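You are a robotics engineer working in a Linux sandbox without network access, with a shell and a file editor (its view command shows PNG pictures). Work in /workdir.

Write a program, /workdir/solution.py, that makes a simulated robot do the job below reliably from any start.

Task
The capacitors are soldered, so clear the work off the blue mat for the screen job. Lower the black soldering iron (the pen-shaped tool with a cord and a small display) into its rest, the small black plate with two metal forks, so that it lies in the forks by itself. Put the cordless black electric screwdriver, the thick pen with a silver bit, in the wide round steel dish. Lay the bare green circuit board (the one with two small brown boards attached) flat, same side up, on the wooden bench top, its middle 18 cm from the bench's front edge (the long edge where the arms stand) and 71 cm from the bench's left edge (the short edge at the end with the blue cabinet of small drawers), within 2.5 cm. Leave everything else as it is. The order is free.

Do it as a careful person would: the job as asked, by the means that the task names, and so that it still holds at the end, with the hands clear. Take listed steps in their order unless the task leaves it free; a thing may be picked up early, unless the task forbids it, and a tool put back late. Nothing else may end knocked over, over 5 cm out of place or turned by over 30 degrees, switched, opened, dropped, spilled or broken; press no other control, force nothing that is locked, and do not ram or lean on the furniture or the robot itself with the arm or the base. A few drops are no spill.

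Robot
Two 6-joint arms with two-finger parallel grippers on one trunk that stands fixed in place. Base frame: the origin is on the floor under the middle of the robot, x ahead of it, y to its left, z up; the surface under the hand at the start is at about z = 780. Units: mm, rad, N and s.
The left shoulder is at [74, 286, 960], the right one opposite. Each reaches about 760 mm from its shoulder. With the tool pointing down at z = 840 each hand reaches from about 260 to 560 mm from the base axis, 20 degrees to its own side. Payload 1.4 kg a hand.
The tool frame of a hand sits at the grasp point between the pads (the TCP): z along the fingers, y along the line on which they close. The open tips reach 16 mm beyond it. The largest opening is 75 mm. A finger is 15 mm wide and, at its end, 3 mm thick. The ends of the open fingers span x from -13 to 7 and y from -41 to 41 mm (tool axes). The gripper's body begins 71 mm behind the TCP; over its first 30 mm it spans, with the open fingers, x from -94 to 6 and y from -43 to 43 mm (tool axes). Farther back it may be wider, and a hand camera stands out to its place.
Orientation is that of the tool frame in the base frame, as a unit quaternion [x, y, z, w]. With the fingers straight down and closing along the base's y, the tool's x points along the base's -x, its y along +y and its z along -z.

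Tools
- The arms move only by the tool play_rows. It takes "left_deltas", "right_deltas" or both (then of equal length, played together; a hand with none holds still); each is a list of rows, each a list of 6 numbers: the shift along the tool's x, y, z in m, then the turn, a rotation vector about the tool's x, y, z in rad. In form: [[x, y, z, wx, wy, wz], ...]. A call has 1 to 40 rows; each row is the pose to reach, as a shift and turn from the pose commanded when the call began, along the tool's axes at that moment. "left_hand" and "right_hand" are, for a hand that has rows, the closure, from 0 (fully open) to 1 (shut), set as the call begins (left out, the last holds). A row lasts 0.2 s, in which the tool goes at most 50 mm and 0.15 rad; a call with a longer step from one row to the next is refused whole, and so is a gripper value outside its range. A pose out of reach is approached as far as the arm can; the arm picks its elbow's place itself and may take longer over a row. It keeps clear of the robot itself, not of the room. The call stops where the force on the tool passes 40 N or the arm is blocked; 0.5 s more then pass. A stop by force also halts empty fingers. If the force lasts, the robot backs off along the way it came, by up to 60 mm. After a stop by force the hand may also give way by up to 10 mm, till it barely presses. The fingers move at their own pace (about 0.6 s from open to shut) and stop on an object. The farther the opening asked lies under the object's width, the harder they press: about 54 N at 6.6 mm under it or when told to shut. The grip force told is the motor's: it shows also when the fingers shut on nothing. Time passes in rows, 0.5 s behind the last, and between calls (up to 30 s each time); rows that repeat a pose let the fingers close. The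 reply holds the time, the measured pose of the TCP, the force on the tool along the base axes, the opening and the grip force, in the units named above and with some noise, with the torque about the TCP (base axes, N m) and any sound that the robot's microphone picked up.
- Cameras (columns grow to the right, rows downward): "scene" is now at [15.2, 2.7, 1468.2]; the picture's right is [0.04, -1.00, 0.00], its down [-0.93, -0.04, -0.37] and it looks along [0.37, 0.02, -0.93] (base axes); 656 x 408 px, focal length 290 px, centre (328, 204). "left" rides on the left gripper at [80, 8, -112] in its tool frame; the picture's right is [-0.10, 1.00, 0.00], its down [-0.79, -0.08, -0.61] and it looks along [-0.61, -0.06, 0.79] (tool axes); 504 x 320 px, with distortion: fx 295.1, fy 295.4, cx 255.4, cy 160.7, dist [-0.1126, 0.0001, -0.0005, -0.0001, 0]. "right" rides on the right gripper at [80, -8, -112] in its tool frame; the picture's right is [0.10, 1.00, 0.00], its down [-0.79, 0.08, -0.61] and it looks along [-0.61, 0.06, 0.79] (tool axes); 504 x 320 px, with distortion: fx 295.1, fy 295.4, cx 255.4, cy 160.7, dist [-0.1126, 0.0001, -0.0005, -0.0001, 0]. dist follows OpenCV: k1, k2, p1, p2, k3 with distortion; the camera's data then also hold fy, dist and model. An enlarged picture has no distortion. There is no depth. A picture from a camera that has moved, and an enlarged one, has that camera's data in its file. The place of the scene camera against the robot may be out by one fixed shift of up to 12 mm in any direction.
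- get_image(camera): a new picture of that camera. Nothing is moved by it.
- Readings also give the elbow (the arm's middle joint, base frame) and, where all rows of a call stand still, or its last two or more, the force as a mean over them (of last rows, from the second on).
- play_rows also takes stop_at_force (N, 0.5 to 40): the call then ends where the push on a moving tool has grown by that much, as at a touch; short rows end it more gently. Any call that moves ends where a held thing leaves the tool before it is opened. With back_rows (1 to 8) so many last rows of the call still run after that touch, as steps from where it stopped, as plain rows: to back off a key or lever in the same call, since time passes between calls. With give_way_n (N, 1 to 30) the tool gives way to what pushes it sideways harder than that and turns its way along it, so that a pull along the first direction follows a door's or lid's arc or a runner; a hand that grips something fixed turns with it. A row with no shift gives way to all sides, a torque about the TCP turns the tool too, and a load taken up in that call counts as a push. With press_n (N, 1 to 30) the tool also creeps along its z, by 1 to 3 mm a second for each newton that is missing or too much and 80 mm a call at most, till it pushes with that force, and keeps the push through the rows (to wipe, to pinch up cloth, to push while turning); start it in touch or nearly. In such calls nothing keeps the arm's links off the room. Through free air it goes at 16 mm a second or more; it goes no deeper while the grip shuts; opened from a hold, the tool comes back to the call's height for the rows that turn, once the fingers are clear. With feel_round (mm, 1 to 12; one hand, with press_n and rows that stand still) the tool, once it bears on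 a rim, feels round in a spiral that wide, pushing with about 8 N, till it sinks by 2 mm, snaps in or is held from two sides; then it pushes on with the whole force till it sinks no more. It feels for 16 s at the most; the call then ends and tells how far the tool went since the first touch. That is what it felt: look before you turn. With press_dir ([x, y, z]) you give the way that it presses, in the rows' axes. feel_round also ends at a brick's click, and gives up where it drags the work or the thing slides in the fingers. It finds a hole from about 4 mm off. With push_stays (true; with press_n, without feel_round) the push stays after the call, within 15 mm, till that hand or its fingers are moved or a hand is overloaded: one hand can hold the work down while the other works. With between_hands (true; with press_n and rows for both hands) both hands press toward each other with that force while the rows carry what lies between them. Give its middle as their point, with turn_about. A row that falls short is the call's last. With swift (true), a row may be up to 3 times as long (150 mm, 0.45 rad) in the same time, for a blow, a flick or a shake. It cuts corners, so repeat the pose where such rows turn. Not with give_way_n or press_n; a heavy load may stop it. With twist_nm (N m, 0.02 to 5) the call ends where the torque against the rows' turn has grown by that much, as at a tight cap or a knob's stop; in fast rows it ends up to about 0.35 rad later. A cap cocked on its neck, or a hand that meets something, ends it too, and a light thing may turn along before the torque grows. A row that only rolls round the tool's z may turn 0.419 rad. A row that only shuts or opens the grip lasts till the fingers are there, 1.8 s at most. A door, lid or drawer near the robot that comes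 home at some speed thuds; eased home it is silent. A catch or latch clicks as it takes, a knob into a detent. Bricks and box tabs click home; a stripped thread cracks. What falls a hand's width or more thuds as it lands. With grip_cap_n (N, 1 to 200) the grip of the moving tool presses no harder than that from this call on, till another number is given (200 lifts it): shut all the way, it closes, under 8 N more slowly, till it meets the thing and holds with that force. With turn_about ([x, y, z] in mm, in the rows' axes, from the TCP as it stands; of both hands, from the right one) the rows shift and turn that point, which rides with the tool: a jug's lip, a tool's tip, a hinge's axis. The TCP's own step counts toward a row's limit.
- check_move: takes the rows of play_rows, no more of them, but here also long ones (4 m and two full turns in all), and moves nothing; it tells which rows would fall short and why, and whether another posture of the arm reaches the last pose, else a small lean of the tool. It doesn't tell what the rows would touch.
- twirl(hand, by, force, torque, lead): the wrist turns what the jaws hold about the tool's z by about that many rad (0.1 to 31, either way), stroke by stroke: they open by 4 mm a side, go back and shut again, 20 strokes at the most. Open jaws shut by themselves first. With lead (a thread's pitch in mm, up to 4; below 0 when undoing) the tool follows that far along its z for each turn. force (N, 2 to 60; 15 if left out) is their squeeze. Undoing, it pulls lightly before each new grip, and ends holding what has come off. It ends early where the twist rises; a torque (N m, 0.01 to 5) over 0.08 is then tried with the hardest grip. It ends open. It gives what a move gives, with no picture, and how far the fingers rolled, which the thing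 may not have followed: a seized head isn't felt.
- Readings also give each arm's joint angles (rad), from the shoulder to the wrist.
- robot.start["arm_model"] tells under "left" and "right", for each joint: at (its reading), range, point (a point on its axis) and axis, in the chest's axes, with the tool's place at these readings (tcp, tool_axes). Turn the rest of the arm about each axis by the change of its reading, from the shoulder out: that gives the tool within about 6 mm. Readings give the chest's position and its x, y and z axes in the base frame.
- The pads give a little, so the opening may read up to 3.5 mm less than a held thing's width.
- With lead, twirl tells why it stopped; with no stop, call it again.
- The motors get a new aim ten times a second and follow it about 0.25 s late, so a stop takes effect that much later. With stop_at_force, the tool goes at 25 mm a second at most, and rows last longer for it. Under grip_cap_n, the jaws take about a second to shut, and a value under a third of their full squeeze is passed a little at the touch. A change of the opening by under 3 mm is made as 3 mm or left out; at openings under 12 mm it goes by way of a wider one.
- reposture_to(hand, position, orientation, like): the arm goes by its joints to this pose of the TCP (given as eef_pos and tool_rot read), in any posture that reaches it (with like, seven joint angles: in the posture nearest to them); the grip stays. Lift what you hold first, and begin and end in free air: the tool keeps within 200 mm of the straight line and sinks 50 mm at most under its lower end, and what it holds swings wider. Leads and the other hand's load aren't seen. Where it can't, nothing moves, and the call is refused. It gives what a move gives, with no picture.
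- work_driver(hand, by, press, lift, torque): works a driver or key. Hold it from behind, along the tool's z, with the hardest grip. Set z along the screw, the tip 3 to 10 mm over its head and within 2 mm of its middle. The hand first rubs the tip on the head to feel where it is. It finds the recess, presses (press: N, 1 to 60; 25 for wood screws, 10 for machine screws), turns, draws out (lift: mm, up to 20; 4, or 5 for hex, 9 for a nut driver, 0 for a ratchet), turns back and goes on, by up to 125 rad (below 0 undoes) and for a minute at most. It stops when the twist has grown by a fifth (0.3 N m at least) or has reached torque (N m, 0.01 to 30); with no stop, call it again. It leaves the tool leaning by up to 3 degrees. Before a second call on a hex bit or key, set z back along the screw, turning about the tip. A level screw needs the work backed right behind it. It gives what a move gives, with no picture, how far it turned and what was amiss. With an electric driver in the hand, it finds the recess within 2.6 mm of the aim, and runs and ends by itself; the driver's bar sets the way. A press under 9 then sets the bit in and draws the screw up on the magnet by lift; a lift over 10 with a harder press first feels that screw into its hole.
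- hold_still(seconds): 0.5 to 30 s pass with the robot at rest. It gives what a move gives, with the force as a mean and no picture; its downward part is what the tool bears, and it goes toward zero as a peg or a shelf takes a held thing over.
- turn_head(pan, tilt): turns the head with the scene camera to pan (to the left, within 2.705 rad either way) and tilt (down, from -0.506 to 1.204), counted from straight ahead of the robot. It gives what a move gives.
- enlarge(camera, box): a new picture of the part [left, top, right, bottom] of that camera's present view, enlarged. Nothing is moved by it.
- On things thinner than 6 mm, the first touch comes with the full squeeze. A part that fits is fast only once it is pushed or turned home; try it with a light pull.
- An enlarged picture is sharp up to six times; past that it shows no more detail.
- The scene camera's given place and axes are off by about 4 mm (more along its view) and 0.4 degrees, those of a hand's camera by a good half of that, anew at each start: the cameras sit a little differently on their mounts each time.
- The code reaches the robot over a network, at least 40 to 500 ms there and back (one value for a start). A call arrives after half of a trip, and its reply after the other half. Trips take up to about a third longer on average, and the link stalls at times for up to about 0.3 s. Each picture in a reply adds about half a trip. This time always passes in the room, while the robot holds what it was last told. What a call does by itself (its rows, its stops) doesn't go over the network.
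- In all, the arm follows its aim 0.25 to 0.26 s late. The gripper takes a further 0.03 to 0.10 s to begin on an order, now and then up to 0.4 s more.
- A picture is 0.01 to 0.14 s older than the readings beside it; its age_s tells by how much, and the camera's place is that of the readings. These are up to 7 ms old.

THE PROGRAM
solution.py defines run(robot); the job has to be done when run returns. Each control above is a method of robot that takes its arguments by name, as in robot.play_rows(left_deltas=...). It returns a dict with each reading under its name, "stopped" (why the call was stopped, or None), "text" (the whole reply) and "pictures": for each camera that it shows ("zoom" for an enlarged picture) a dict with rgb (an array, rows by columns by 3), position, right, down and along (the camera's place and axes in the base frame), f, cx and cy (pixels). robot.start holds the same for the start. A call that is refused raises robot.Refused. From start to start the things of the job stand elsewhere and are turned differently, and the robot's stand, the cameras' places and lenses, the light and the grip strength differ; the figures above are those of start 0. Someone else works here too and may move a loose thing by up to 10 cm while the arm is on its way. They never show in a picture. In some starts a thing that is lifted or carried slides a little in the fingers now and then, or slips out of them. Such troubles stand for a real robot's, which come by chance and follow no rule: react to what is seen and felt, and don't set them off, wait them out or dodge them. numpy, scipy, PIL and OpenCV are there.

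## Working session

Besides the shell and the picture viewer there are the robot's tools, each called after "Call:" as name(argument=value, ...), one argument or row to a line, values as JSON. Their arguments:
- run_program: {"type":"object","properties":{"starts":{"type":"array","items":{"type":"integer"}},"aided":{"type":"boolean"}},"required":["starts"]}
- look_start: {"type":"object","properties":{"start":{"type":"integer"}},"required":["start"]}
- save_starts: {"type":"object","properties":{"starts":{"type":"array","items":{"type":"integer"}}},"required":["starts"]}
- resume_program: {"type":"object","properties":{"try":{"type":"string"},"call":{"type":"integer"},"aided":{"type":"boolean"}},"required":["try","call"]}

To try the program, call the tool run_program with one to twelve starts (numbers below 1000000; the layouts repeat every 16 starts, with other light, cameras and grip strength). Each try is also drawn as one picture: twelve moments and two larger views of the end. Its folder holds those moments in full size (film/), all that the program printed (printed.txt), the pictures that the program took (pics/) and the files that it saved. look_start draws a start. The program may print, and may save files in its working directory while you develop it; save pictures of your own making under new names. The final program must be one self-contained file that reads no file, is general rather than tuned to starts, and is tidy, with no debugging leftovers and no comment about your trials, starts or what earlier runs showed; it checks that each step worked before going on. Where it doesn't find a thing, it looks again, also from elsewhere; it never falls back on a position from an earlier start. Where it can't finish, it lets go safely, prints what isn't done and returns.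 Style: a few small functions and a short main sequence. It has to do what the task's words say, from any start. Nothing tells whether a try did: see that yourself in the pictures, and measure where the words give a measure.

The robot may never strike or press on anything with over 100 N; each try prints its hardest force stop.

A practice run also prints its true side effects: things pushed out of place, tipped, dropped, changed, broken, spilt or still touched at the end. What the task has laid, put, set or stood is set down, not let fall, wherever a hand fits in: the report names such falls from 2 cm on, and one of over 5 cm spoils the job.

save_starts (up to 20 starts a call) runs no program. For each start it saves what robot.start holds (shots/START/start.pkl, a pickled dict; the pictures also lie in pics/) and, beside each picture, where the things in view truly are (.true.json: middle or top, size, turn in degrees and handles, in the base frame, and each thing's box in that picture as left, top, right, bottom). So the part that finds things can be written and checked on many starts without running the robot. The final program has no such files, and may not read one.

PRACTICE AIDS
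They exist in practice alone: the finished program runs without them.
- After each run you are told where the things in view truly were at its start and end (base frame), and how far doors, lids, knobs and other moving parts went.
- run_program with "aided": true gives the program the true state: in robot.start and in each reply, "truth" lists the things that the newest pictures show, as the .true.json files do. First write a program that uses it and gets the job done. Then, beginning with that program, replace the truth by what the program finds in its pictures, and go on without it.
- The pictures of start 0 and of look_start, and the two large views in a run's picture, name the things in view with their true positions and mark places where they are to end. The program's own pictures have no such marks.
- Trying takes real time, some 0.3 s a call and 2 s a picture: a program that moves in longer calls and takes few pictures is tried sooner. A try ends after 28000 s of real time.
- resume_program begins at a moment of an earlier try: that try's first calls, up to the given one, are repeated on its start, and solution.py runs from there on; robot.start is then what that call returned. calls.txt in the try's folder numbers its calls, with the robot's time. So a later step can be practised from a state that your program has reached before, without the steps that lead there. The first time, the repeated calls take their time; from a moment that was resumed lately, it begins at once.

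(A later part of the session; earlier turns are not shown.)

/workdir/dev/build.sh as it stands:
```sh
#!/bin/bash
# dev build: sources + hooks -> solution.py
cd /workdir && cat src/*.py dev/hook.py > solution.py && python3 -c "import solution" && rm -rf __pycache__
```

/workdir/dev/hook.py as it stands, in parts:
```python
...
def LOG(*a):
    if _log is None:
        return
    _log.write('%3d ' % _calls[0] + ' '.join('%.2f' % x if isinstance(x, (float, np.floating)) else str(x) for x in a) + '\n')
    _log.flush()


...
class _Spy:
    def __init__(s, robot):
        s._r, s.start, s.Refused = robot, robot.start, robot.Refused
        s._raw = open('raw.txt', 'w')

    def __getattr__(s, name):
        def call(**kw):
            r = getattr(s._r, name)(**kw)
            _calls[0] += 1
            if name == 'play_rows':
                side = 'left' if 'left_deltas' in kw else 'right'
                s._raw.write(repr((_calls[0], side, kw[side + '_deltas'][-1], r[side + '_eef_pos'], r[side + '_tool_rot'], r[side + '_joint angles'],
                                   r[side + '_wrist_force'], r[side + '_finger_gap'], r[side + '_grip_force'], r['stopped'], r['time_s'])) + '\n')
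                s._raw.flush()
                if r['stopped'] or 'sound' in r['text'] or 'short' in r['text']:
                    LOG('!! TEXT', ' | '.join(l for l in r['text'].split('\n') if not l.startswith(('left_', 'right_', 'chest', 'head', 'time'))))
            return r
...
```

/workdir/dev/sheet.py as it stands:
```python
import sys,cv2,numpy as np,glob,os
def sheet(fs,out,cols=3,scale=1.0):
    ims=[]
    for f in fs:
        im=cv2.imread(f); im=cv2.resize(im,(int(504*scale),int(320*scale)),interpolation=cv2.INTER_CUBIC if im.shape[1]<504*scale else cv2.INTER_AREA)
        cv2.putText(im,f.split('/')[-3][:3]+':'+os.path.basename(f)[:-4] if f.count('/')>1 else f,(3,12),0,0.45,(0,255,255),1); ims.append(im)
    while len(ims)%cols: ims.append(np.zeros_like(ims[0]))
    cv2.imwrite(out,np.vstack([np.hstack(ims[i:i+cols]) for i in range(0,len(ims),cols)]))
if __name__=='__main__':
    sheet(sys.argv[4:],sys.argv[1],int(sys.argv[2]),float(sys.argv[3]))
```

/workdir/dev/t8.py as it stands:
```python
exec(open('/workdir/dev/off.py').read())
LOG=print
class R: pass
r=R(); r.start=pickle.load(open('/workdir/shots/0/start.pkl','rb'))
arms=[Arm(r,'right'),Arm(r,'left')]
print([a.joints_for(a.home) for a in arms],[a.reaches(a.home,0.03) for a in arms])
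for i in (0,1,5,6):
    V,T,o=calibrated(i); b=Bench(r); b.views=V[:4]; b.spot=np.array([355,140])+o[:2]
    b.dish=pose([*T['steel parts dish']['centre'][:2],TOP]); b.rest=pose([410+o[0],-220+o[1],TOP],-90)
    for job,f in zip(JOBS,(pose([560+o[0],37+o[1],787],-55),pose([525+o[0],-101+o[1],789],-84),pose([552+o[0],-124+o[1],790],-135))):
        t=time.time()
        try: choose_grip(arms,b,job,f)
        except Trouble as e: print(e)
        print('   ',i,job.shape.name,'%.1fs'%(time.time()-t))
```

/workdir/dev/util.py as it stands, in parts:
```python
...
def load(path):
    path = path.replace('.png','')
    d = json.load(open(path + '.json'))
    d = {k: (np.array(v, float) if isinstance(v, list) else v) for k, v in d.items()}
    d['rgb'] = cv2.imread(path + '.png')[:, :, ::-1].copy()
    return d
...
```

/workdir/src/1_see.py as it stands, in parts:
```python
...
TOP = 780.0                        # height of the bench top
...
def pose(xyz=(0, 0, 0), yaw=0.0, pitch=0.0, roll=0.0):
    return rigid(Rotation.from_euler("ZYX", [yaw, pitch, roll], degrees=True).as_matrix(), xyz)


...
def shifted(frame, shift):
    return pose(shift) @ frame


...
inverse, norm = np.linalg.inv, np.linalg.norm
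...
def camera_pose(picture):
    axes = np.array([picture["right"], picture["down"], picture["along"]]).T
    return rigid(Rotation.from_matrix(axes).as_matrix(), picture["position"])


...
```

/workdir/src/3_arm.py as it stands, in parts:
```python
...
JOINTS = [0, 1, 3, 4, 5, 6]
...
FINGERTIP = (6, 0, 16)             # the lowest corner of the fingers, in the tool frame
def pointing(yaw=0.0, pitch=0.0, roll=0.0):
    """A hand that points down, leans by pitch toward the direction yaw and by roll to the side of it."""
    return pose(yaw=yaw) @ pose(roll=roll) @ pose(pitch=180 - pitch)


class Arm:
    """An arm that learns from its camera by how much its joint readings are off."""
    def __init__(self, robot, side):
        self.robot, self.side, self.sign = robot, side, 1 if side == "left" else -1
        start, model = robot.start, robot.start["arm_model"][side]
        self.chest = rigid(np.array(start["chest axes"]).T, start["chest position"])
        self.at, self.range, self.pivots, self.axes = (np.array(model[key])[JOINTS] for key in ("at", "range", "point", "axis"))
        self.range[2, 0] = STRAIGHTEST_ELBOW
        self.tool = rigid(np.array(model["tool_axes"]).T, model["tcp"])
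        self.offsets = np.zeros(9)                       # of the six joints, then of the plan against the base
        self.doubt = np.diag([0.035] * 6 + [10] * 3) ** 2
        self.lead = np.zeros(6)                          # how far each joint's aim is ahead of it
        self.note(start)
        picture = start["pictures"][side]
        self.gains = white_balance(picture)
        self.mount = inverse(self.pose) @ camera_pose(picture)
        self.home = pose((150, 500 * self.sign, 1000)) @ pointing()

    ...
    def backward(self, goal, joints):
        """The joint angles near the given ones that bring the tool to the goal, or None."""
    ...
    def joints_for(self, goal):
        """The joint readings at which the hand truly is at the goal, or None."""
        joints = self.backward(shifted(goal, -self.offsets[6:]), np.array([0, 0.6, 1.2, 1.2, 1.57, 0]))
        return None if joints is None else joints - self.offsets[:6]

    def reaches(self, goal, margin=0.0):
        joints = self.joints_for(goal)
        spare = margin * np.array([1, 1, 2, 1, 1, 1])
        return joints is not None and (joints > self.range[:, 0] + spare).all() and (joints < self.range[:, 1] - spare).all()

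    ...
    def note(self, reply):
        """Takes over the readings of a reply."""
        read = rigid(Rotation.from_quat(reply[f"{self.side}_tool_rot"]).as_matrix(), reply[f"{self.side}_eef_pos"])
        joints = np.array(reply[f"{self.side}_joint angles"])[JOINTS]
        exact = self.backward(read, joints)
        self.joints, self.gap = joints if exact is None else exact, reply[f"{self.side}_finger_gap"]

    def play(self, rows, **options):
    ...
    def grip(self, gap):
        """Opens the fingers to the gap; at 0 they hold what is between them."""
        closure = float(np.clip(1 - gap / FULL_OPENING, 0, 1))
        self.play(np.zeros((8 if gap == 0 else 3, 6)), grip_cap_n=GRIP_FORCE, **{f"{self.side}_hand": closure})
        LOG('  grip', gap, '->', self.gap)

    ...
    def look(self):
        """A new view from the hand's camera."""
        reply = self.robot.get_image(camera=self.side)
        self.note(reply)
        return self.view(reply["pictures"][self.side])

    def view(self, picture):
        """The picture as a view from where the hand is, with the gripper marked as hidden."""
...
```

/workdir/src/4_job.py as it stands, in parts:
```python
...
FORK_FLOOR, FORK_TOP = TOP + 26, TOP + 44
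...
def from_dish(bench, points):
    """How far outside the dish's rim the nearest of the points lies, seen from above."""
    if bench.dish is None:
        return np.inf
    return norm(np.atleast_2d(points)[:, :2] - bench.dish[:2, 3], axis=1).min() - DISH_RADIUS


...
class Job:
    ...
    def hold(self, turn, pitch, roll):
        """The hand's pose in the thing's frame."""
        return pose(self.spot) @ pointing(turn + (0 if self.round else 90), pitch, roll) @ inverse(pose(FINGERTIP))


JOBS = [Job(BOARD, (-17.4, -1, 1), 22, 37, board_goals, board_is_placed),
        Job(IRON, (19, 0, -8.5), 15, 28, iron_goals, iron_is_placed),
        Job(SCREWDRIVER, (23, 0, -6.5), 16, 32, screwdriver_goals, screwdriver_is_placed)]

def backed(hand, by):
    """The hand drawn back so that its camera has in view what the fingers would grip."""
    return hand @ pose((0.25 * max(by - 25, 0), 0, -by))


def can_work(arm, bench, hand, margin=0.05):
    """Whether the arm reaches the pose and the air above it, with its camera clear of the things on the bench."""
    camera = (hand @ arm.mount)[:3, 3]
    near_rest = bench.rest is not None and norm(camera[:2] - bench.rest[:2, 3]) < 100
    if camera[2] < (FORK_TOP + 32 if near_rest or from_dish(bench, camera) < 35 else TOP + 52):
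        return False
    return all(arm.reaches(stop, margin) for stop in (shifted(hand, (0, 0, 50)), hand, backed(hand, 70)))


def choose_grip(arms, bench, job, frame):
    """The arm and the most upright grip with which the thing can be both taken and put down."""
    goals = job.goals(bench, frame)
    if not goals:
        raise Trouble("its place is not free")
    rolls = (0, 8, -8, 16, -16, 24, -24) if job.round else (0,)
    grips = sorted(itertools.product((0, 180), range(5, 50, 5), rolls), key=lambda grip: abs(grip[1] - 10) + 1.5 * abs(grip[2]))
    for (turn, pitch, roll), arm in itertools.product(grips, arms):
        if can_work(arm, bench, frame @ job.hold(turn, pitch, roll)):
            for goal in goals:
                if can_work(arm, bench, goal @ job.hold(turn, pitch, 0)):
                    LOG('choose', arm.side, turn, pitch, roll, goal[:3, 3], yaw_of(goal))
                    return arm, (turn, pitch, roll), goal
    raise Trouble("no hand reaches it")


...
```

```bash
cd /workdir && cat > dev/t9.py <<'EOF'
exec(open('/workdir/dev/off.py').read())
class R: pass
r=R(); r.start=pickle.load(open('/workdir/shots/0/start.pkl','rb'))
arms=[Arm(r,'right'),Arm(r,'left')]
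for o in ((0,0),(50,0)):
  f=pose([560+o[0],37+o[1],787],-55)
  for arm in arms:
    for turn,spot in ((0,(-17.4,-2,1)),(-90,(-22,2,2))):
      for roll in (0,-10,10):
        for pitch in range(5,55,5):
            h=f@pose(spot)@pointing(turn+90,pitch,roll)@inverse(pose(FINGERTIP))
            qs=[arm.joints_for(s) for s in (shifted(h,(0,0,50)),h,backed(h,70))]
            if all(q is not None and q[2]>0.53 for q in qs):
                print(o,arm.side,turn,'roll',roll,'pitch',pitch,'q4',np.array([q[2] for q in qs]),'q5',np.array([q[3] for q in qs]),'q7',qs[1][5].round(2),'cam',(h@arm.mount)[:3,3].round())
                if min(q[2] for q in qs)>0.65: break
EOF
python3 dev/t9.py; python3 - <<'EOF'
import json
for i in range(16):
    d=json.load(open(f'/workdir/shots/{i}/pics/000_scene.true.json'))['things']
    T={t['name']:t for t in d}
    s=T['workbench front strip']['top']; o=(s[0]-305,s[1])
    print(i,o,[T['steel parts dish']['centre'][k]-o[k] for k in (0,1)] if 'steel parts dish' in T else None,end='; ')
EOF
```

```text
(0, 0) right 0 roll 0 pitch 35 q4 [0.89 1.   1.33] q5 [0.63 0.47 0.43] q7 0.01 cam [443. -32. 851.]
(0, 0) right 0 roll -10 pitch 35 q4 [0.88 0.99 1.32] q5 [0.63 0.47 0.44] q7 -0.04 cam [437. -23. 851.]
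(0, 0) right 0 roll 10 pitch 35 q4 [0.89 1.   1.33] q5 [0.62 0.46 0.43] q7 0.06 cam [449. -41. 849.]
(0, 0) left 0 roll 0 pitch 30 q4 [0.57 0.77 0.77] q5 [1.2  1.   1.16] q7 1.11 cam [439. -17. 861.]
(0, 0) left 0 roll 0 pitch 35 q4 [0.75 0.89 0.9 ] q5 [1.08 0.91 1.07] q7 1.12 cam [435. -20. 850.]
(0, 0) left 0 roll -10 pitch 10 q4 [0.56 0.76 0.84] q5 [1.2 1.  1.1] q7 1.03 cam [455.  18. 897.]
(0, 0) left 0 roll -10 pitch 15 q4 [0.76 0.91 0.99] q5 [1.06 0.88 0.99] q7 1.06 cam [448.  11. 889.]
(0, 0) left -90 roll 0 pitch 20 q4 [0.56 0.77 0.94] q5 [1.14 0.93 0.99] q7 -0.49 cam [490. 153. 883.]
(0, 0) left -90 roll 0 pitch 25 q4 [0.88 1.01 1.18] q5 [0.9  0.73 0.79] q7 -0.48 cam [486. 160. 873.]
(0, 0) left -90 roll -10 pitch 30 q4 [0.85 0.97 1.13] q5 [0.91 0.75 0.83] q7 -0.47 cam [492. 172. 860.]
(0, 0) left -90 roll 10 pitch 15 q4 [0.59 0.78 0.96] q5 [1.11 0.92 0.96] q7 -0.47 cam [480. 136. 892.]
(0, 0) left -90 roll 10 pitch 20 q4 [0.9  1.02 1.2 ] q5 [0.88 0.72 0.77] q7 -0.49 cam [477. 144. 883.]
(50, 0) right 0 roll 0 pitch 40 q4 [0.61 0.75 1.23] q5 [0.65 0.48 0.35] q7 -0.03 cam [489. -35. 839.]
(50, 0) right 0 roll 0 pitch 45 q4 [0.93 1.01 1.43] q5 [0.39 0.25 0.14] q7 -0.03 cam [486. -37. 827.]
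(50, 0) right 0 roll -10 pitch 40 q4 [0.64 0.77 1.24] q5 [0.63 0.46 0.34] q7 -0.1 cam [484. -28. 839.]
(50, 0) right 0 roll -10 pitch 45 q4 [0.94 1.02 1.44] q5 [0.37 0.23 0.12] q7 -0.12 cam [482. -32. 827.]
(50, 0) right 0 roll 10 pitch 40 q4 [0.58 0.73 1.21] q5 [0.67 0.5  0.37] q7 0.04 cam [494. -42. 837.]
(50, 0) right 0 roll 10 pitch 45 q4 [0.91 0.99 1.41] q5 [0.39 0.25 0.15] q7 0.06 cam [490. -43. 825.]
(50, 0) left 0 roll 0 pitch 50 q4 [0.56 0.71 0.78] q5 [0.98 0.8  0.95] q7 1.05 cam [475. -27. 813.]
(50, 0) left 0 roll -10 pitch 30 q4 [0.56 0.75 0.93] q5 [1.01 0.82 0.87] q7 1.06 cam [482.  -7. 859.]
(50, 0) left 0 roll -10 pitch 35 q4 [0.75 0.88 1.04] q5 [0.88 0.71 0.78] q7 1.07 cam [479. -12. 847.]
(50, 0) left -90 roll 0 pitch 35 q4 [0.8  0.93 1.19] q5 [0.76 0.6  0.6 ] q7 -0.51 cam [528. 170. 851.]
(50, 0) left -90 roll -10 pitch 40 q4 [0.75 0.87 1.13] q5 [0.78 0.62 0.64] q7 -0.45 cam [533. 179. 837.]
(50, 0) left -90 roll 10 pitch 30 q4 [0.85 0.97 1.25] q5 [0.73 0.57 0.56] q7 -0.54 cam [521. 158. 862.]
0 (0.0, 0.0) [344.0, -48.0]; 1 (0.0, 50.0) [265.0, -33.0]; 2 (0.0, 50.0) [259.0, -112.0]; 3 (0.0, 50.0) [323.0, -54.0]; 4 (0.0, 50.0) [248.0, -32.0]; 5 (0.0, 100.0) [314.0, -35.0]; 6 (50.0, 0.0) [255.0, -57.0]; 7 (0.0, 100.0) [261.0, -120.0]; 8 (0.0, 100.0) [251.0, -179.0]; 9 (0.0, 50.0) [282.0, -34.0]; 10 (0.0, 50.0) [263.0, -100.0]; 11 (0.0, 100.0) [265.0, -96.0]; 12 (0.0, 50.0) [253.0, -118.0]; 13 (0.0, 0.0) [260.0, -73.0]; 14 (0.0, 50.0) [263.0, -48.0]; 15 (0.0, 0.0) [285.0, -35.0]; 
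```

```bash
cd /workdir && python3 - <<'EOF'
s=open('src/4_job.py').read()
s=s.replace('''        return pose(self.spot) @ pointing(turn + (0 if self.round else 90), pitch, roll) @ inverse(pose(FINGERTIP))''',
'''        fingertip = pose(self.spot, turn + (0 if self.round else 90)) @ pose((-5, 0, 0))
        return fingertip @ pointing(0, pitch, roll) @ inverse(pose(FINGERTIP))''')
s=s.replace("(-17.4, -1, 1)","(-17.4, 3, 1)").replace("(19, 0, -8.5)","(14, 0, -8.5)").replace("(23, 0, -6.5)","(18, 0, -6.5)")
a=s.index("def can_work"); b=s.index("def choose_grip")
s=s[:a]+'''def can_work(arm, bench, hand):
    """Whether the arm reaches the pose and the air above it, with its camera clear of the things on the bench."""
    camera = (hand @ arm.mount)[:3, 3]
    beside = min(from_dish(bench, camera), np.inf if bench.rest is None else norm(camera[:2] - bench.rest[:2, 3]) - 60)
    if camera[2] < TOP + 52 or np.hypot(max(beside, 0), max(camera[2] - FORK_TOP, 0)) < 30:
        return False
    return arm.reaches(hand, 0.08) and arm.reaches(shifted(hand, (0, 0, 55)), 0.02) and arm.reaches(backed(hand, 70), 0.02)


'''+s[b:]
s=s.replace("key=lambda grip: abs(grip[1] - 10) + 1.5 * abs(grip[2]))","key=lambda grip: abs(grip[1] - 10) + 1.5 * abs(grip[2]) + 30 * (job.round and not grip[0]))")
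s=s.replace("range(5, 50, 5)","range(4, 46, 3)")
open('src/4_job.py','w').write(s)
s=open('dev/hook.py').read()
s=s.replace("            if name == 'play_rows':","""            if name in ('get_image', 'enlarge') and r.get('truth'):
                t = r['truth']
                t = t['things'] if isinstance(t, dict) else t
                now = {x['name']: (x.get('centre'), x.get('yaw'), x.get('tilt')) for x in t if x['name'] in ('soldering iron', 'electric screwdriver', 'green circuit board', 'steel parts dish', 'soldering iron rest', 'wire nippers')}
                new = {k: v for k, v in now.items() if s._seen.get(k) != v}
                s._seen.update(new)
                if new:
                    LOG('  TRUTH', new)
            if name == 'play_rows':""").replace("s._raw = open('raw.txt', 'w')","s._raw = open('raw.txt', 'w')\n        s._seen = {}")
open('dev/hook.py','w').write(s)
EOF
python3 dev/t8.py | grep -v "^   " && dev/build.sh
```

```text
[array([-0.98, -0.12,  1.86,  1.4 ,  1.57, -0.98]), array([-0.98, -0.12,  1.85,  1.4 ,  1.57, -0.98])] [np.True_, np.True_]
choose right 0 31 0 [355. 140. 785.] -55.0
choose right 180 10 0 [ 411.5 -203.   812. ] -89.99999999999999
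choose right 180 10 0 [311.03 -80.97 820.24] -135.0
choose left 0 19 0 [355. 190. 785.] -55.0
choose right 180 19 0 [ 410. -144.  812.] -89.99999999999999
choose right 180 16 0 [232.03 -15.97 820.24] -135.0
choose left 0 13 0 [355. 240. 785.] -55.0
choose right 180 13 -8 [410. -94. 812.] -89.99999999999999
choose right 180 19 0 [281.03  32.03 820.24] -135.0
choose right 0 40 0 [405. 140. 785.] -55.0
choose right 180 13 -8 [ 460. -194.  812.] -89.99999999999999
choose right 180 22 0 [272.03 -89.97 820.24] -135.0
```

Call:
run_program(
  starts=[1],
  aided=true,
)

```text
start 1: the program crashed; ended at 4 s after 2 calls; force stops 0; side effects: none; picture: runs/007_start1/film.png
truly, at the start (base frame, mm): soldering iron middle [519.0, -50.0, 797.0], turned -89.0 degrees; soldering iron cradle top [410.0, -170.0, 806.0], turned -90.0 degrees; electric screwdriver middle [552.0, -74.0, 790.0], turned -135.0 degrees; steel parts dish middle [265.0, 17.0, 801.0], turned 162.0 degrees; green circuit board middle [560.0, 87.0, 789.0], turned -55.0 degrees; workbench front strip top [305.0, 50.0, 780.0], turned -90.0 degrees; soldering iron rest middle [410.0, -170.0, 802.0], turned -90.0 degrees; brown power board middle [491.0, 115.0, 792.0], turned to -0.0 degrees (shut -12.0, open 35.0); four-wire ribbon middle [508.0, 121.0, 788.0], turned to 0.0 degrees (shut -35.0, open 5.0); brown headphone board middle [520.0, 152.0, 786.0], turned to 0.0 degrees (shut -30.0, open 30.0); wire nippers middle [582.0, -105.0, 786.0], turned -90.0 degrees; nippers handle middle [598.0, -141.0, 788.0], turned to -0.0 degrees (shut 0.0, open 21.0); narrow sorting mat middle [610.0, -226.0, 782.0], turned -90.0 degrees; tester key middle [495.0, 316.0, 807.0], slid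 to -0.0 (shut 0.0, open 2.0); volume wheel middle [591.0, 108.0, 790.0], turned to -0.0 degrees (shut 0.0, open 240.0); tester spring contact middle [476.0, 365.0, 790.0], slid to -0.0 (shut 0.0, open 2.0)
truly, at the end (base frame, mm): soldering iron middle [519.0, -50.0, 797.0], turned -89.0 degrees; soldering iron cradle top [410.0, -170.0, 806.0], turned -90.0 degrees; electric screwdriver middle [552.0, -74.0, 790.0], turned -135.0 degrees; steel parts dish middle [265.0, 17.0, 801.0], turned 162.0 degrees; green circuit board middle [560.0, 87.0, 789.0], turned -55.0 degrees; workbench front strip top [305.0, 50.0, 780.0], turned -90.0 degrees; brown power board middle [491.0, 115.0, 792.0], turned to -0.0 degrees (shut -12.0, open 35.0); four-wire ribbon middle [508.0, 121.0, 788.0], turned to 0.0 degrees (shut -35.0, open 5.0); soldering iron rest middle [410.0, -170.0, 802.0], turned -90.0 degrees; tester key middle [495.0, 316.0, 807.0], slid to -0.0 (shut 0.0, open 2.0); volume wheel middle [591.0, 108.0, 790.0], turned to -0.0 degrees (shut 0.0, open 240.0); wire nippers middle [582.0, -105.0, 786.0], turned -90.0 degrees; tester spring contact middle [476.0, 365.0, 790.0], slid to -0.0 (shut 0.0, open 2.0); large silicone mat middle [622.0, 54.0, 783.0], turned -90.0 degrees; parts tester middle [514.0, 340.0, 793.0], turned -90.0 degrees; handheld back shell middle [540.0, -500.0, 803.0], turned -90.0 degrees
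truly, parts that move: brown power board turns from -12 (shut) to 35 (open) degrees: -0 at the start, -0 to -0 on the way, -0 at the end; four-wire ribbon turns from -35 (shut) to 5 (open) degrees: 0 at the start, 0 to 0 on the way, 0 at the end; brown headphone board turns from -30 (shut) to 30 (open) degrees: 0 at the start, 0 to 0 on the way, 0 at the end; nippers handle turns from 0 (shut) to 21 (open) degrees: -0 at the start, -0 to -0 on the way, -0 at the end; tester key slides from 0 (shut) to 2 (open) mm: -0 at the start, -0 to -0 on the way, -0 at the end; volume wheel turns from 0 (shut) to 240 (open) degrees: -0 at the start, -0 to -0 on the way, -0 at the end; tester spring contact slides from 0 (shut) to 2 (open) mm: -0 at the start, -0 to -0 on the way, -0 at the end
Traceback (most recent call last):
  File "solution.py", line 957, in run
    _run(_Spy(robot))
    ~~~~^^^^^^^^^^^^^
  File "solution.py", line 873, in run
    arms, bench = prepare(robot)
                  ~~~~~~~^^^^^^^
  File "solution.py", line 865, in prepare
    arm.find_fingers()
    ~~~~~~~~~~~~~~~~^^
  File "solution.py", line 602, in find_fingers
    view = self.look()
  File "solution.py", line 586, in look
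    self.note(reply)
    ~~~~~~~~~^^^^^^^
  File "solution.py", line 522, in note
    read = rigid(Rotation.from_quat(reply[f"{self.side}_tool_rot"]).as_matrix(), reply[f"{self.side}_eef_pos"])
                                    ~~~~~^^^^^^^^^^^^^^^^^^^^^^^^^
KeyError: 'right_tool_rot'
```

```bash
cd /workdir && python3 - <<'EOF'
s=open('src/3_arm.py').read()
s=s.replace('''        self.mount = inverse(self.pose) @ camera_pose(picture)
''','''        self.mount = self.given_mount = inverse(self.pose) @ camera_pose(picture)
''')
s=s.replace('''        reply = self.robot.get_image(camera=self.side)
        self.note(reply)
        return self.view(reply["pictures"][self.side])
''','''        picture = self.robot.get_image(camera=self.side)["pictures"][self.side]
        self.settle(camera_pose(picture) @ inverse(self.given_mount), self.joints)
        return self.view(picture)
''')
s=s.replace('''        joints = np.array(reply[f"{self.side}_joint angles"])[JOINTS]
        exact = self.backward(read, joints)
        self.joints, self.gap = joints if exact is None else exact, reply[f"{self.side}_finger_gap"]
''','''        self.settle(read, np.array(reply[f"{self.side}_joint angles"])[JOINTS])
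        self.gap = reply[f"{self.side}_finger_gap"]

    def settle(self, read, joints):
        exact = self.backward(read, joints)
        self.joints = joints if exact is None else exact
''')
open('src/3_arm.py','w').write(s)
EOF
dev/build.sh
```

```text
(no output)
```

Call:
run_program(
  starts=[1],
  aided=true,
)

```text
start 1: the program ran to its end; ended at 179 s after 152 calls; force stops 0; side effects: none; picture: runs/008_start1/film.png
truly, at the start (base frame, mm): soldering iron middle [519.0, -50.0, 797.0], turned -89.0 degrees; soldering iron cradle top [410.0, -170.0, 806.0], turned -90.0 degrees; electric screwdriver middle [552.0, -74.0, 790.0], turned -135.0 degrees; steel parts dish middle [265.0, 17.0, 801.0], turned 162.0 degrees; green circuit board middle [560.0, 87.0, 789.0], turned -55.0 degrees; workbench front strip top [305.0, 50.0, 780.0], turned -90.0 degrees; soldering iron rest middle [410.0, -170.0, 802.0], turned -90.0 degrees; brown power board middle [491.0, 115.0, 792.0], turned to -0.0 degrees (shut -12.0, open 35.0); four-wire ribbon middle [508.0, 121.0, 788.0], turned to 0.0 degrees (shut -35.0, open 5.0); brown headphone board middle [520.0, 152.0, 786.0], turned to 0.0 degrees (shut -30.0, open 30.0); wire nippers middle [582.0, -105.0, 786.0], turned -90.0 degrees; nippers handle middle [598.0, -141.0, 788.0], turned to -0.0 degrees (shut 0.0, open 21.0); narrow sorting mat middle [610.0, -226.0, 782.0], turned -90.0 degrees; tester key middle [495.0, 316.0, 807.0], slid to -0.0 (shut 0.0, open 2.0); volume wheel middle [591.0, 108.0, 790.0], turned to -0.0 degrees (shut 0.0, open 240.0); tester spring contact middle [476.0, 365.0, 790.0], slid to -0.0 (shut 0.0, open 2.0)
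truly, at the end (base frame, mm): soldering iron middle [410.0, -141.0, 812.0], turned -89.0 degrees; soldering iron cradle top [412.0, -170.0, 806.0], turned -89.0 degrees; electric screwdriver middle [229.0, -18.0, 824.0], turned -133.0 degrees; steel parts dish middle [265.0, 17.0, 801.0], turned 162.0 degrees; green circuit board middle [369.0, 198.0, 787.0], turned -56.0 degrees; workbench front strip top [305.0, 50.0, 780.0], turned -90.0 degrees; old 10 F capacitor c9 middle [279.0, 253.0, 789.0], turned -51.0 degrees; old 100 F capacitor c10 middle [306.0, 259.0, 785.0], turned -61.0 degrees; old 100 F capacitor c11 middle [308.0, 252.0, 785.0], turned -61.0 degrees; brown headphone board middle [331.0, 264.0, 784.0], turned to 3.3 degrees (shut -30.0, open 30.0); old 100 F capacitor c8 middle [295.0, 234.0, 792.0], turned -51.0 degrees; brown power board middle [301.0, 227.0, 790.0], turned to 0.0 degrees (shut -12.0, open 35.0); old 33 F capacitor c7 middle [304.0, 222.0, 790.0], turned -51.0 degrees; four-wire ribbon middle [319.0, 233.0, 786.0], turned to -0.8 degrees (shut -35.0, open 5.0); solder wire dispenser middle [476.0, 494.0, 788.0], turned -87.0 degrees; case screw middle [486.0, -360.0, 782.0], turned 180.0 degrees
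truly, parts that move: brown power board turns from -12 (shut) to 35 (open) degrees: -0 at the start, -0 to -0 on the way, 0 at the end; four-wire ribbon turns from -35 (shut) to 5 (open) degrees: 0 at the start, -0.8 to 0.1 on the way, -0.8 at the end; brown headphone board turns from -30 (shut) to 30 (open) degrees: 0 at the start, 0 to 3.3 on the way, 3.3 at the end; nippers handle turns from 0 (shut) to 21 (open) degrees: -0 at the start, -0 to -0 on the way, -0 at the end; tester key slides from 0 (shut) to 2 (open) mm: -0 at the start, -0 to -0 on the way, -0 at the end; volume wheel turns from 0 (shut) to 240 (open) degrees: -0 at the start, -0 to -0 on the way, 0 at the end; tester spring contact slides from 0 (shut) to 2 (open) mm: -0 at the start, -0 to -0 on the way, -0 at the end; handheld battery drawer slides from 0 (shut) to 58 (open) mm: 0.1 at the start, 0.1 to 0.1 on the way, 0.1 at the end
```

```bash
cd /workdir
ls runs/008_start1 | tr '\n' ' '; cut -c1-170 runs/008_start1/log.txt | grep -v match
```

```text
calls.txt film film.png log.txt pics printed.txt raw.txt show_00_c016.jpg show_01_c022.jpg show_02_c030.jpg show_03_c034.jpg show_04_c039.jpg show_05_c048.jpg show_06_c053.jpg show_07_c063.jpg show_08_c066.jpg show_09_c076.jpg show_10_c080.jpg show_11_c083.jpg show_12_c093.jpg show_13_c098.jpg show_14_c108.jpg show_15_c111.jpg show_16_c123.jpg show_17_c127.jpg show_18_c130.jpg show_19_c140.jpg show_20_c145.jpg solution.py view_00_c016.npz view_01_c022.npz view_02_c030.npz view_03_c034.npz view_04_c039.npz view_05_c048.npz view_06_c053.npz view_07_c063.npz view_08_c066.npz view_09_c076.npz view_10_c080.npz view_11_c083.npz view_12_c093.npz view_13_c098.npz view_14_c108.npz view_15_c111.npz view_16_c123.npz view_17_c127.npz view_18_c130.npz view_19_c140.npz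 view_20_c145.npz   1     step [ 150. -500. 1000.] miss [-3.6  2.1 -0.9 -0.1  0.6 -0.2] gap 75.00 
  2   TRUTH {'soldering iron': ([519.0, -50.0, 797.0], -89.0, 10), 'electric screwdriver': ([552.0, -74.0, 790.0], -135.0, 0), 'steel parts dish': ([265.0, 17.0, 801.0], 
  2 fingers right [-1.2  1.3  2.7] 0.96
  3     step [ 150.  500. 1000.] miss [-5.  -1.9 -0.1  0.1  0.9  0.1] gap 75.00 
  4 fingers left [0.6 1.5 1.3] 1.00
 10 mat [616.4  63.8 779.2] [-0.2  0.5] 0.85
 10 find steel dish [262.2  19.2 780. ] 2.73 1.00
 10 find iron's rest [ 407.8 -167.4  780. ] 89.99 0.95
 10   locate right [-2.5  3.1  1.1  0.4  0.  -2.4]
 10   locate left [-6.8 -5.7  0.7 -2.5 -2.3 -3.3]
 10 find circuit board [555.9  90.4 787. ] -55.25 0.95
 10    edge 346 400
 13    edge 141 256
 13 spot [365.  194.8] [ 185. -400.  185.  398.] [414.  905.2 758.  904.4]
 13 choose left 0 22 0 [365.  194.8 785. ] -55.25
 14     step [506.4  77.2 878.3] miss [ 4.2  0.3  5.  -0.4 -0.7 -0. ] gap 75.00 
 15   grip 37 -> 36.80
 16   locate left [-3.3 10.6 -4.9  0.6  0.9  0.1]
 16 sight [555.9  90.1 787. ] -55.15 0.00 0.82
 17     step [526.3  90.7 844.9] miss [ 0.9  0.5  8.3 -0.1 -0.3  0.3] gap 36.80 
 18     step [536.3  97.6 828.3] miss [ 3.3 -1.3  3.7 -0.5 -0.9 -0.1] gap 36.80 
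 19     step [536.3  97.6 828.3] miss [ 2.6 -0.   1.3 -0.3 -0.8  0.1] gap 36.80 
 20     step [536.3  97.6 828.3] miss [-2.2 -0.  -3.2  0.3  0.7 -0.1] gap 36.80 
 21     step [536.3  97.6 828.3] miss [ 0.2  1.1 -2.2  0.1  0.2  0.3] gap 36.80 
 22   locate left [-0.5  0.2 -1.9  0.1 -0.4 -0.3]
 22 near [555.3  88.9 787. ] -54.92 0.76
 23     step [537.2  97.5 823.6] miss [ 0.9 -1.   2.7 -0.3 -0.3  0.1] gap 36.80 
 24     step [537.2  97.5 823.6] miss [ 0.6 -1.9  1.  -0.2 -0.  -0.1] gap 36.80 
 25     step [537.2  97.5 823.6] miss [ 1.2 -0.2  0.5 -0.2 -0.   0.1] gap 36.80 
 26     step [539.6  98.4 819.4] miss [ 2.2 -0.9 -2.  -0.  -0.5  0. ] gap 36.80 
 27     step [541.4 100.  812.6] miss [ 0.1 -0.3 -1.  -0.1 -0.   0.3] gap 36.80 
 28     step [542.8 101.3 807.1] miss [ 0.8  0.5  0.5 -0.2 -0.2 -0.1] gap 36.80 
 29     step [543.3 101.8 805.1] miss [-0.8  0.3 -2.6  0.2  0.3 -0.3] gap 36.80 
 31     step [542.9 102.4 802.7] miss [-0.4 -0.3 -0.2 -0.  -0.  -0. ] gap 36.80 
 32   grip 0 -> 22.10
 33     step [543.  102.1 824.5] miss [-2.5  1.2 -6.4  0.4  1.1 -0.1] gap 22.00 
 34   TRUTH {'green circuit board': ([555.0, 90.0, 803.0], -55.0, 1)}
 34 in hand [-0.6  0.9  0.3  0.   0.2  0.2] 0.72
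 35     step [542.9 100.9 861.8] miss [ 1.3 -2.9  1.2 -0.7 -0.5 -0.2] gap 22.00 
 36     step [352.7 206.8 861.8] miss [-10.7   3.2  -6.5   0.5   1.8  -0.2] gap 22.10 
 37     step [352.7 206.8 861.8] miss [ 5.  -1.6  5.1 -0.4 -0.7  0.1] gap 22.00 
 38     step [352.7 206.8 861.8] miss [ 3.1 -2.   3.3 -0.3 -0.7 -0.1] gap 22.00 
 39   TRUTH {'green circuit board': ([370.0, 191.0, 852.0], -56.0, 1)}
 39   locate left [-2.8 -0.9  3.4 -0.4 -0.1  0. ]
 39 in hand [-0.2  0.3  0.2  0.2  0.1  0.1] 0.79
 40     step [352.6 206.6 824.6] miss [ 1.1 -0.4  3.3 -0.3 -0.4  0. ] gap 22.00 
 41     step [352.6 206.6 824.6] miss [-0.9 -0.5 -1.4  0.   0.3 -0.3] gap 22.00 
 42     step [351.9 206.2 818.2] miss [ 1.4 -0.8  0.3 -0.  -0.1 -0.1] gap 22.00 
 43     step [352.  206.3 813.5] miss [-1.7  1.  -1.9  0.1  0.1  0.1] gap 22.00 
 44     step [352.2 206.4 806.6] miss [-0.3  0.5 -0.3  0.1  0.1  0.2] gap 22.00 
 45     step [352.4 206.5 801.2] miss [-0.  -0.2  1.9  0.2  0.  -0.2] gap 22.00 
 46     step [352.5 206.5 798.2] miss [ 0.2  0.2  4.7  0.1 -0.  -0.1] gap 22.00 
 47     step [352.5 206.5 797.9] miss [ 0.3  0.2  4.9  0.1 -0.  -0.1] gap 22.00 
 47 put down: left 8.18
 48   TRUTH {'green circuit board': ([370.0, 193.0, 787.0], -56.0, 0)}
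 49     step [353.  207.1 802.8] miss [-0.1 -0.3  0.2 -0.1  0.   0.1] gap 22.00 
 50   grip 37 -> 37.00
 51     step [348.1 200.8 826.8] miss [-3.9  1.9 -6.5  0.3  1.  -0.2] gap 37.00 
 52     step [344.3 202.6 870.3] miss [ 0.9 -0.9  1.7 -0.2 -0.3  0.1] gap 37.00 
 53   TRUTH {'green circuit board': ([369.0, 198.0, 787.0], -56.0, 0)}
 54     step [ 150.  500. 1000.] miss [-0.8 -2.5  1.2 -0.3 -0.7  0.5] gap 37.00 
 60 find steel dish [262.1  19.2 780. ] 0.05 1.00
 60 find iron's rest [ 407.7 -167.4  780. ] 89.96 0.95
 60 find circuit board [364.7 200.5 787. ] -56.54 0.90
 60 PLACED circuit board True
 60 find soldering iron [521.9 -46.8 789. ] -83.56 0.86
 60 choose right 180 19 0 [ 407.7 -141.4  812. ] -90.04
 61     step [ 528.7 -106.8  873.1] miss [ 2.5  0.3  6.6  0.  -0.9 -0.2] gap 75.00 
 62   grip 28 -> 27.90
 63   locate right [-4.4 -2.4 -1.6  0.3  0.8 -0.6]
 63 sight [515.7 -46.3 797.7] -88.94 7.62 0.68
 64     step [516.  -77.3 851.8] miss [ 1.5  3.  11.5  0.4 -1.2  0.1] gap 27.90 
 65     step [515.9 -68.5 833.2] miss [-0.1  0.2  1.9  0.  -0.  -0.2] gap 27.90 
 66   locate right [ 0.9  1.3  0.8 -0.2  0.2  0.1]
 66 near [515.6 -49.2 798.1] -88.87 0.80
 67     step [515.8 -70.3 828.7] miss [-3.6 -1.1 -9.8 -0.6  1.1 -0.3] gap 27.90 
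 68     step [515.8 -70.3 828.7] miss [-0.7 -0.3 -1.7  0.   0.2 -0.3] gap 27.90 
 69     step [515.8 -70.3 828.7] miss [-0.5 -0.8 -1.7  0.   0.1  0.2] gap 27.90 
 70     step [515.8 -70.3 828.7] miss [ 2.6  1.9  6.1  0.2 -0.8  0. ] gap 27.90 
 71     step [515.8 -70.3 828.7] miss [-0.  -0.8 -0.4  0.1 -0.  -0.1] gap 27.90 
 72     step [515.8 -70.  823.4] miss [-2.3 -0.2 -0.  -0.1  0.3  0.1] gap 27.90 
 73     step [515.9 -68.8 818.6] miss [-0.7  0.2 -5.1 -0.   0.2  0. ] gap 27.90 
 74     step [515.9 -66.4 809.1] miss [ 1.5  0.2  3.6  0.2 -0.3  0.2] gap 27.90 
 75     step [515.9 -66.4 809.1] miss [-1.7  0.2 -0.6 -0.2  0.1 -0.1] gap 27.90 
 77     step [514.5 -67.3 808. ] miss [ 0.6  1.5  3.7  0.3 -0.2 -0.1] gap 27.90 
 78   grip 0 -> 13.90
 79     step [515.3 -65.4 834. ] miss [ 0.4  0.4  2.5  0.  -0.2 -0. ] gap 13.90 
 80   TRUTH {'soldering iron': ([520.0, -49.0, 821.0], -89.0, 7)}
 80 in hand [ 0.5 -0.1 -1.3  0.   0.1 -0.1] 0.87
 81     step [516.  -67.2 853.9] miss [-2.5  1.4 -2.8 -0.1  0.4 -0.4] gap 13.90 
 82     step [ 407.8 -159.4  853.9] miss [ 1.2  0.7  0.6 -0.1 -0.1  0.1] gap 13.90 
 83   TRUTH {'soldering iron': ([412.0, -141.0, 843.0], -89.0, 0)}
 83   locate right [-1.1 -1.6  1.6 -0.2 -0.4  0.6]
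 83 in hand [ 0.1 -3.   0.3  0.  -1.2 -3.6] 0.52
 84     step [ 412.  -159.3  843.2] miss [-1.4  0.9  4.6  0.1 -0.4 -0.3] gap 13.90 
 85     step [ 412.  -159.3  843.2] miss [-0.5 -0.1  0.6  0.2 -0.2 -0.1] gap 13.90 
 86     step [ 411.6 -159.4  838.8] miss [-0.1 -0.   4.5  0.2 -0.1  0.1] gap 13.90 
 87     step [ 411.6 -159.4  838.3] miss [-0.1  1.1  2.3  0.2 -0.1 -0.1] gap 13.90 
 88     step [ 411.6 -159.3  835.6] miss [ 0.   0.4  1.7  0.1 -0.  -0. ] gap 13.90 
 89     step [ 411.7 -159.3  832.3] miss [-3.5 -0.5 -7.  -0.1  1.2  0. ] gap 13.90 
 90     step [ 411.9 -159.3  820.4] miss [-3.8 -0.9  4.3  0.4  1.2 -0.2] gap 13.90 
 91     step [ 411.9 -159.3  819.7] miss [-4.   0.3  4.4  0.3  0.9 -0.2] gap 13.90 
 92     step [ 411.9 -159.3  819.2] miss [-3.6  0.9  4.4  0.3  0.8 -0.1] gap 13.90 
 92 put down: left 10.49
 93   TRUTH {'soldering iron': ([412.0, -140.0, 812.0], -87.0, 3), 'soldering iron rest': ([412.0, -170.0, 802.0], -89.0, 0)}
 94     step [ 409.3 -159.2  823.1] miss [-1.5  0.7  1.5  0.4  0.  -0. ] gap 13.90 
 95   grip 28 -> 27.90
 96     step [ 406.4 -170.6  838.3] miss [-3.5 -0.9 -5.6 -0.3  0.6  0.4] gap 27.90 
 97     step [ 402.9 -171.4  882.7] miss [ 0.6 -0.6  0.4 -0.1 -0.1 -0. ] gap 27.90 
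 98   TRUTH {'soldering iron': ([410.0, -141.0, 812.0], -89.0, 0)}
 99     step [ 150. -500. 1000.] miss [-0.3  1.3 -1.7  0.2 -0.7 -0.1] gap 27.90 
105 find steel dish [262.1  19.2 780. ] 0.60 1.00
105 find iron's rest [ 409.4 -167.7  780. ] 91.48 0.74
105 iron placed? [  1.7   0.3 -32.   73.5   5.6 -32. ] 0.50
105 PLACED soldering iron False
105 find screwdriver [549.4 -71.1 789.5] -134.54 0.91
105 choose right 180 16 0 [229.4 -14.  820.2] -134.54
106     step [ 507.6 -113.5  877.6] miss [-2.3  1.1  2.8  0.3 -0.2 -0.2] gap 27.90 
107   grip 32 -> 31.90
108   locate right [ 0.6  1.1 -0.5 -0.1  0.1 -0.1]
108 sight [550.3 -70.6 788.8] -134.88 0.59 0.71
109     step [523.4 -97.9 841.6] miss [-0.4  1.9  2.6  0.5 -0.2  0.2] gap 31.90 
110     step [530.5 -90.7 823.7] miss [-1.   1.2 -2.2 -0.   0.1  0.4] gap 31.90 
111   locate right [ 0.5 -0.2 -0.9  0.1  0.5  0. ]
111 near [555.8 -64.6 788.7] -134.87 0.71
112     step [536.9 -83.8 818.8] miss [ 2.3  3.9  2.1  0.5 -0.6 -0.3] gap 31.90 
113     step [536.9 -83.8 818.8] miss [ 1.   0.8  0.3 -0.  -0.2 -0.3] gap 31.90 
114     step [538.5 -82.2 814.2] miss [ 1.2 -0.3  1.6 -0.  -0.3 -0. ] gap 31.90 
115     step [539.  -81.6 810.7] miss [ 0.4 -0.2 -1.2 -0.  -0.  -0. ] gap 31.90 
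116     step [539.9 -80.7 804.6] miss [ 2.5  1.9  1.6  0.2 -0.6 -0. ] gap 31.90 
117     step [540.4 -80.1 800.7] miss [ 0.6  0.6  0.5 -0.  -0.1  0.1] gap 31.90 
118     step [540.6 -79.9 799.5] miss [ 0.6  0.1  1.8  0.1  0.  -0. ] gap 31.90 
119     step [540.6 -79.9 799.5] miss [ 0.4  0.3  1.6 -0.1 -0.1  0.1] gap 31.90 
120     step [540.6 -79.9 799.5] miss [ 0.3  0.3  1.6  0.1 -0.4  0.1] gap 31.90 
121     step [540.6 -79.9 799.5] miss [ 0.4  0.2  1.6  0.1 -0.4  0.1] gap 31.90 
122     step [540.6 -79.9 799.5] miss [ 0.3  0.4  1.5  0.  -0.2  0.1] gap 31.90 
124     step [541.3 -80.1 800.2] miss [-0.3  0.2  0.8  0.1 -0.1 -0.1] gap 31.90 
125   grip 0 -> 15.10
126     step [540.7 -79.4 823. ] miss [ -4.8  -2.1 -12.1  -0.6   1.4   0.1] gap 15.10 
127   TRUTH {'electric screwdriver': ([546.0, -77.0, 799.0], -135.0, 3)}
127 in hand [ 0.1  0.2 -0.3  0.  -0.3 -0.3] 0.89
128     step [540.4 -79.9 854.8] miss [-1.1  0.3 -5.4 -0.1  0.3 -0. ] gap 15.10 
129     step [214.1 -29.4 854.8] miss [ 2.8  0.8  2.1 -0.2 -1.3  0.5] gap 15.10 
130   TRUTH {'electric screwdriver': ([228.0, -24.0, 844.0], -134.0, 2)}
130   locate right [ 0.6  1.  -1.5  0.  -0.5  0.1]
130 in hand [ 0.   0.1  0.1 -0.  -0.2 -0.3] 0.60
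131     step [217.5 -25.9 859.5] miss [-0.8  2.1  3.5  1.  -0.6 -0.3] gap 15.10 
132     step [217.5 -25.9 859.5] miss [-0.2 -0.4 -0.4 -0.3  0.3  0.1] gap 15.10 
133     step [217.3 -26.3 854.1] miss [ 0.1  1.   1.4  0.  -0.1 -0.3] gap 15.10 
134     step [217.3 -26.3 850.5] miss [-0.2 -0.2 -0.7 -0.2  0.1 -0.3] gap 15.10 
135     step [217.4 -26.2 844.8] miss [ 0.2  0.   0.5  0.1 -0.2  0.1] gap 15.10 
136     step [217.4 -26.1 840.4] miss [ 1.3  2.8  1.2  1.  -0.2  0.2] gap 15.10 
137     step [217.4 -26.  836.5] miss [ 1.3  4.   3.   0.8 -0.2  0.2] gap 15.10 
138     step [217.5 -26.  834.4] miss [ 1.8  3.9  4.7  0.9 -0.4 -0. ] gap 15.10 
139     step [217.5 -26.  834. ] miss [ 1.3  3.6  4.8  0.8 -0.4 -0. ] gap 15.10 
139 put down: left 9.23
140   TRUTH {'electric screwdriver': ([227.0, -19.0, 825.0], -134.0, 16)}
141     step [219.2 -23.1 838.3] miss [-0.3  1.4  1.   0.4  0.1 -0. ] gap 15.10 
142   grip 32 -> 32.10
143     step [219.8 -20.7 864.7] miss [-1.6 -2.9 -9.1 -1.4  0.9 -0.1] gap 32.10 
144     step [218.2 -23.6 905.5] miss [ 0.1 -0.9  1.3  0.2 -0.2  0.1] gap 32.10 
145   TRUTH {'electric screwdriver': ([229.0, -18.0, 824.0], -133.0, 16)}
146     step [ 150. -500. 1000.] miss [-4.7  4.3 -3.8  0.5  0.3 -0.4] gap 32.10 
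152 find steel dish [262.1  18.9 780. ] 1.99 0.96
152 find iron's rest [ 409.4 -167.8  780. ] 91.51 0.75
152 screwdriver placed? [226.6 -12.2 830.7] -131.04 9.13 0.44
152 PLACED screwdriver False
152 real time 346.19 cpu 24.69
```

View /workdir/runs/008_start1/film.png

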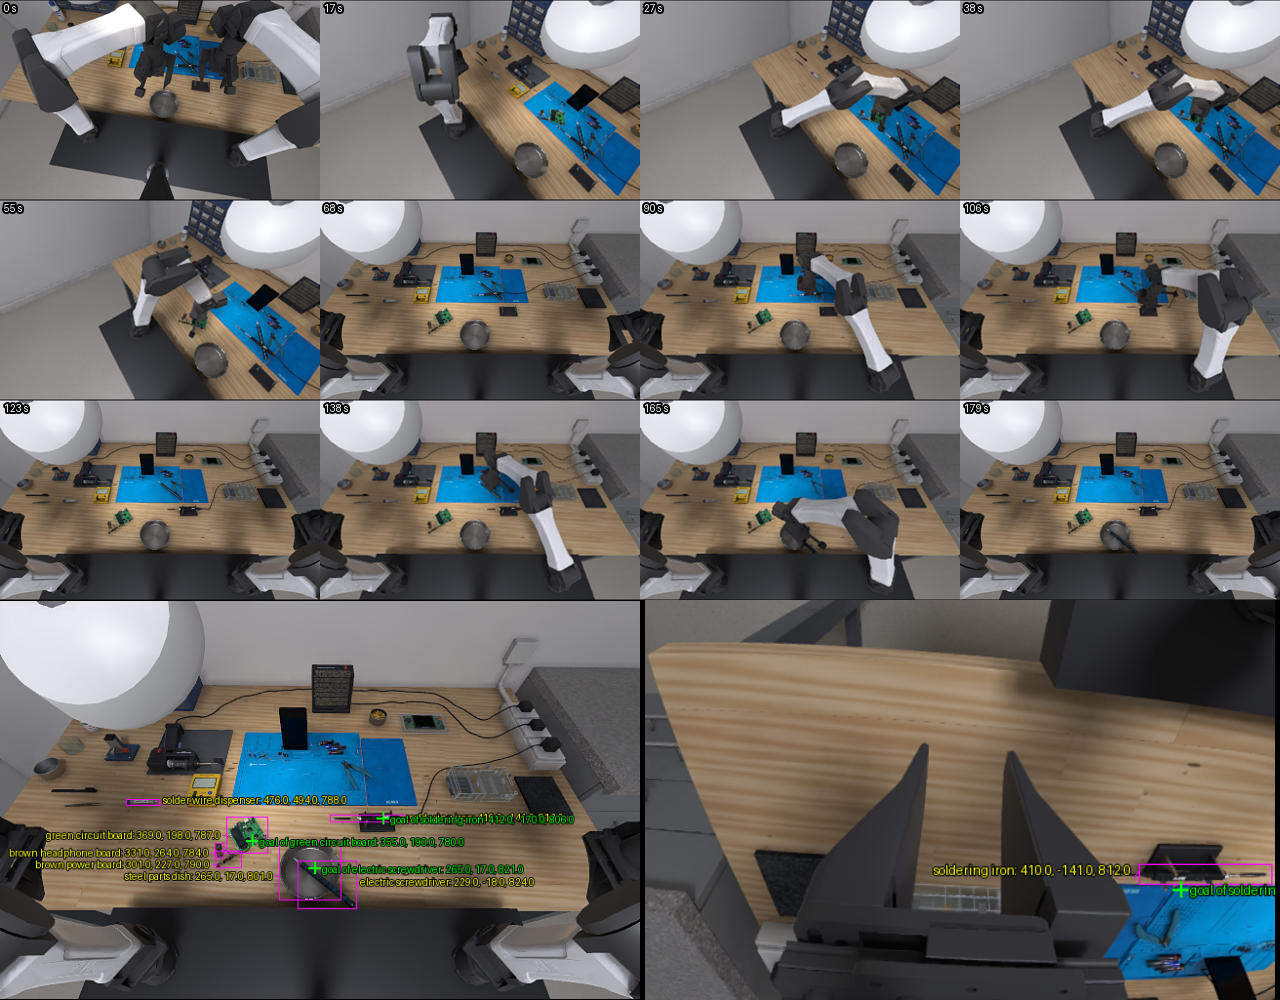

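```bash
cd /workdir && r=runs/008_start1; ls $r/film | tr '\n' ' '; ls $r/pics | grep png | tr '\n' ' '; z=($(ls $r/pics/*zoom.png)); python3 dev/sheet.py v/a.png 3 1.25 $r/show_02* $r/show_05* $r/show_06* $r/show_11* $r/show_12* $r/show_13* $r/show_15* $r/show_19* $r/show_20* ${z[4]} ${z[-4]} ${z[-3]}
```

```text
00_0s.png 01_17s.png 02_27s.png 03_38s.png 04_55s.png 05_68s.png 06_90s.png 07_106s.png 08_123s.png 09_138s.png 10_165s.png 11_179s.png 000_left.png 000_right.png 000_scene.png 002_right.png 005_left.png 007_scene.png 008_zoom.png 009_zoom.png 010_zoom.png 011_zoom.png 014_scene.png 015_zoom.png 019_left.png 026_left.png 036_left.png 040_left.png 046_left.png 057_left.png 063_left.png 067_scene.png 068_zoom.png 069_zoom.png 070_zoom.png 071_zoom.png 075_right.png 079_right.png 090_right.png 095_right.png 099_right.png 111_right.png 116_right.png 120_scene.png 121_zoom.png 122_zoom.png 123_zoom.png 124_zoom.png 128_right.png 131_right.png 145_right.png 149_right.png 153_right.png 164_right.png 169_right.png 173_scene.png 174_zoom.png 175_zoom.png 176_zoom.png 177_zoom.png 
```

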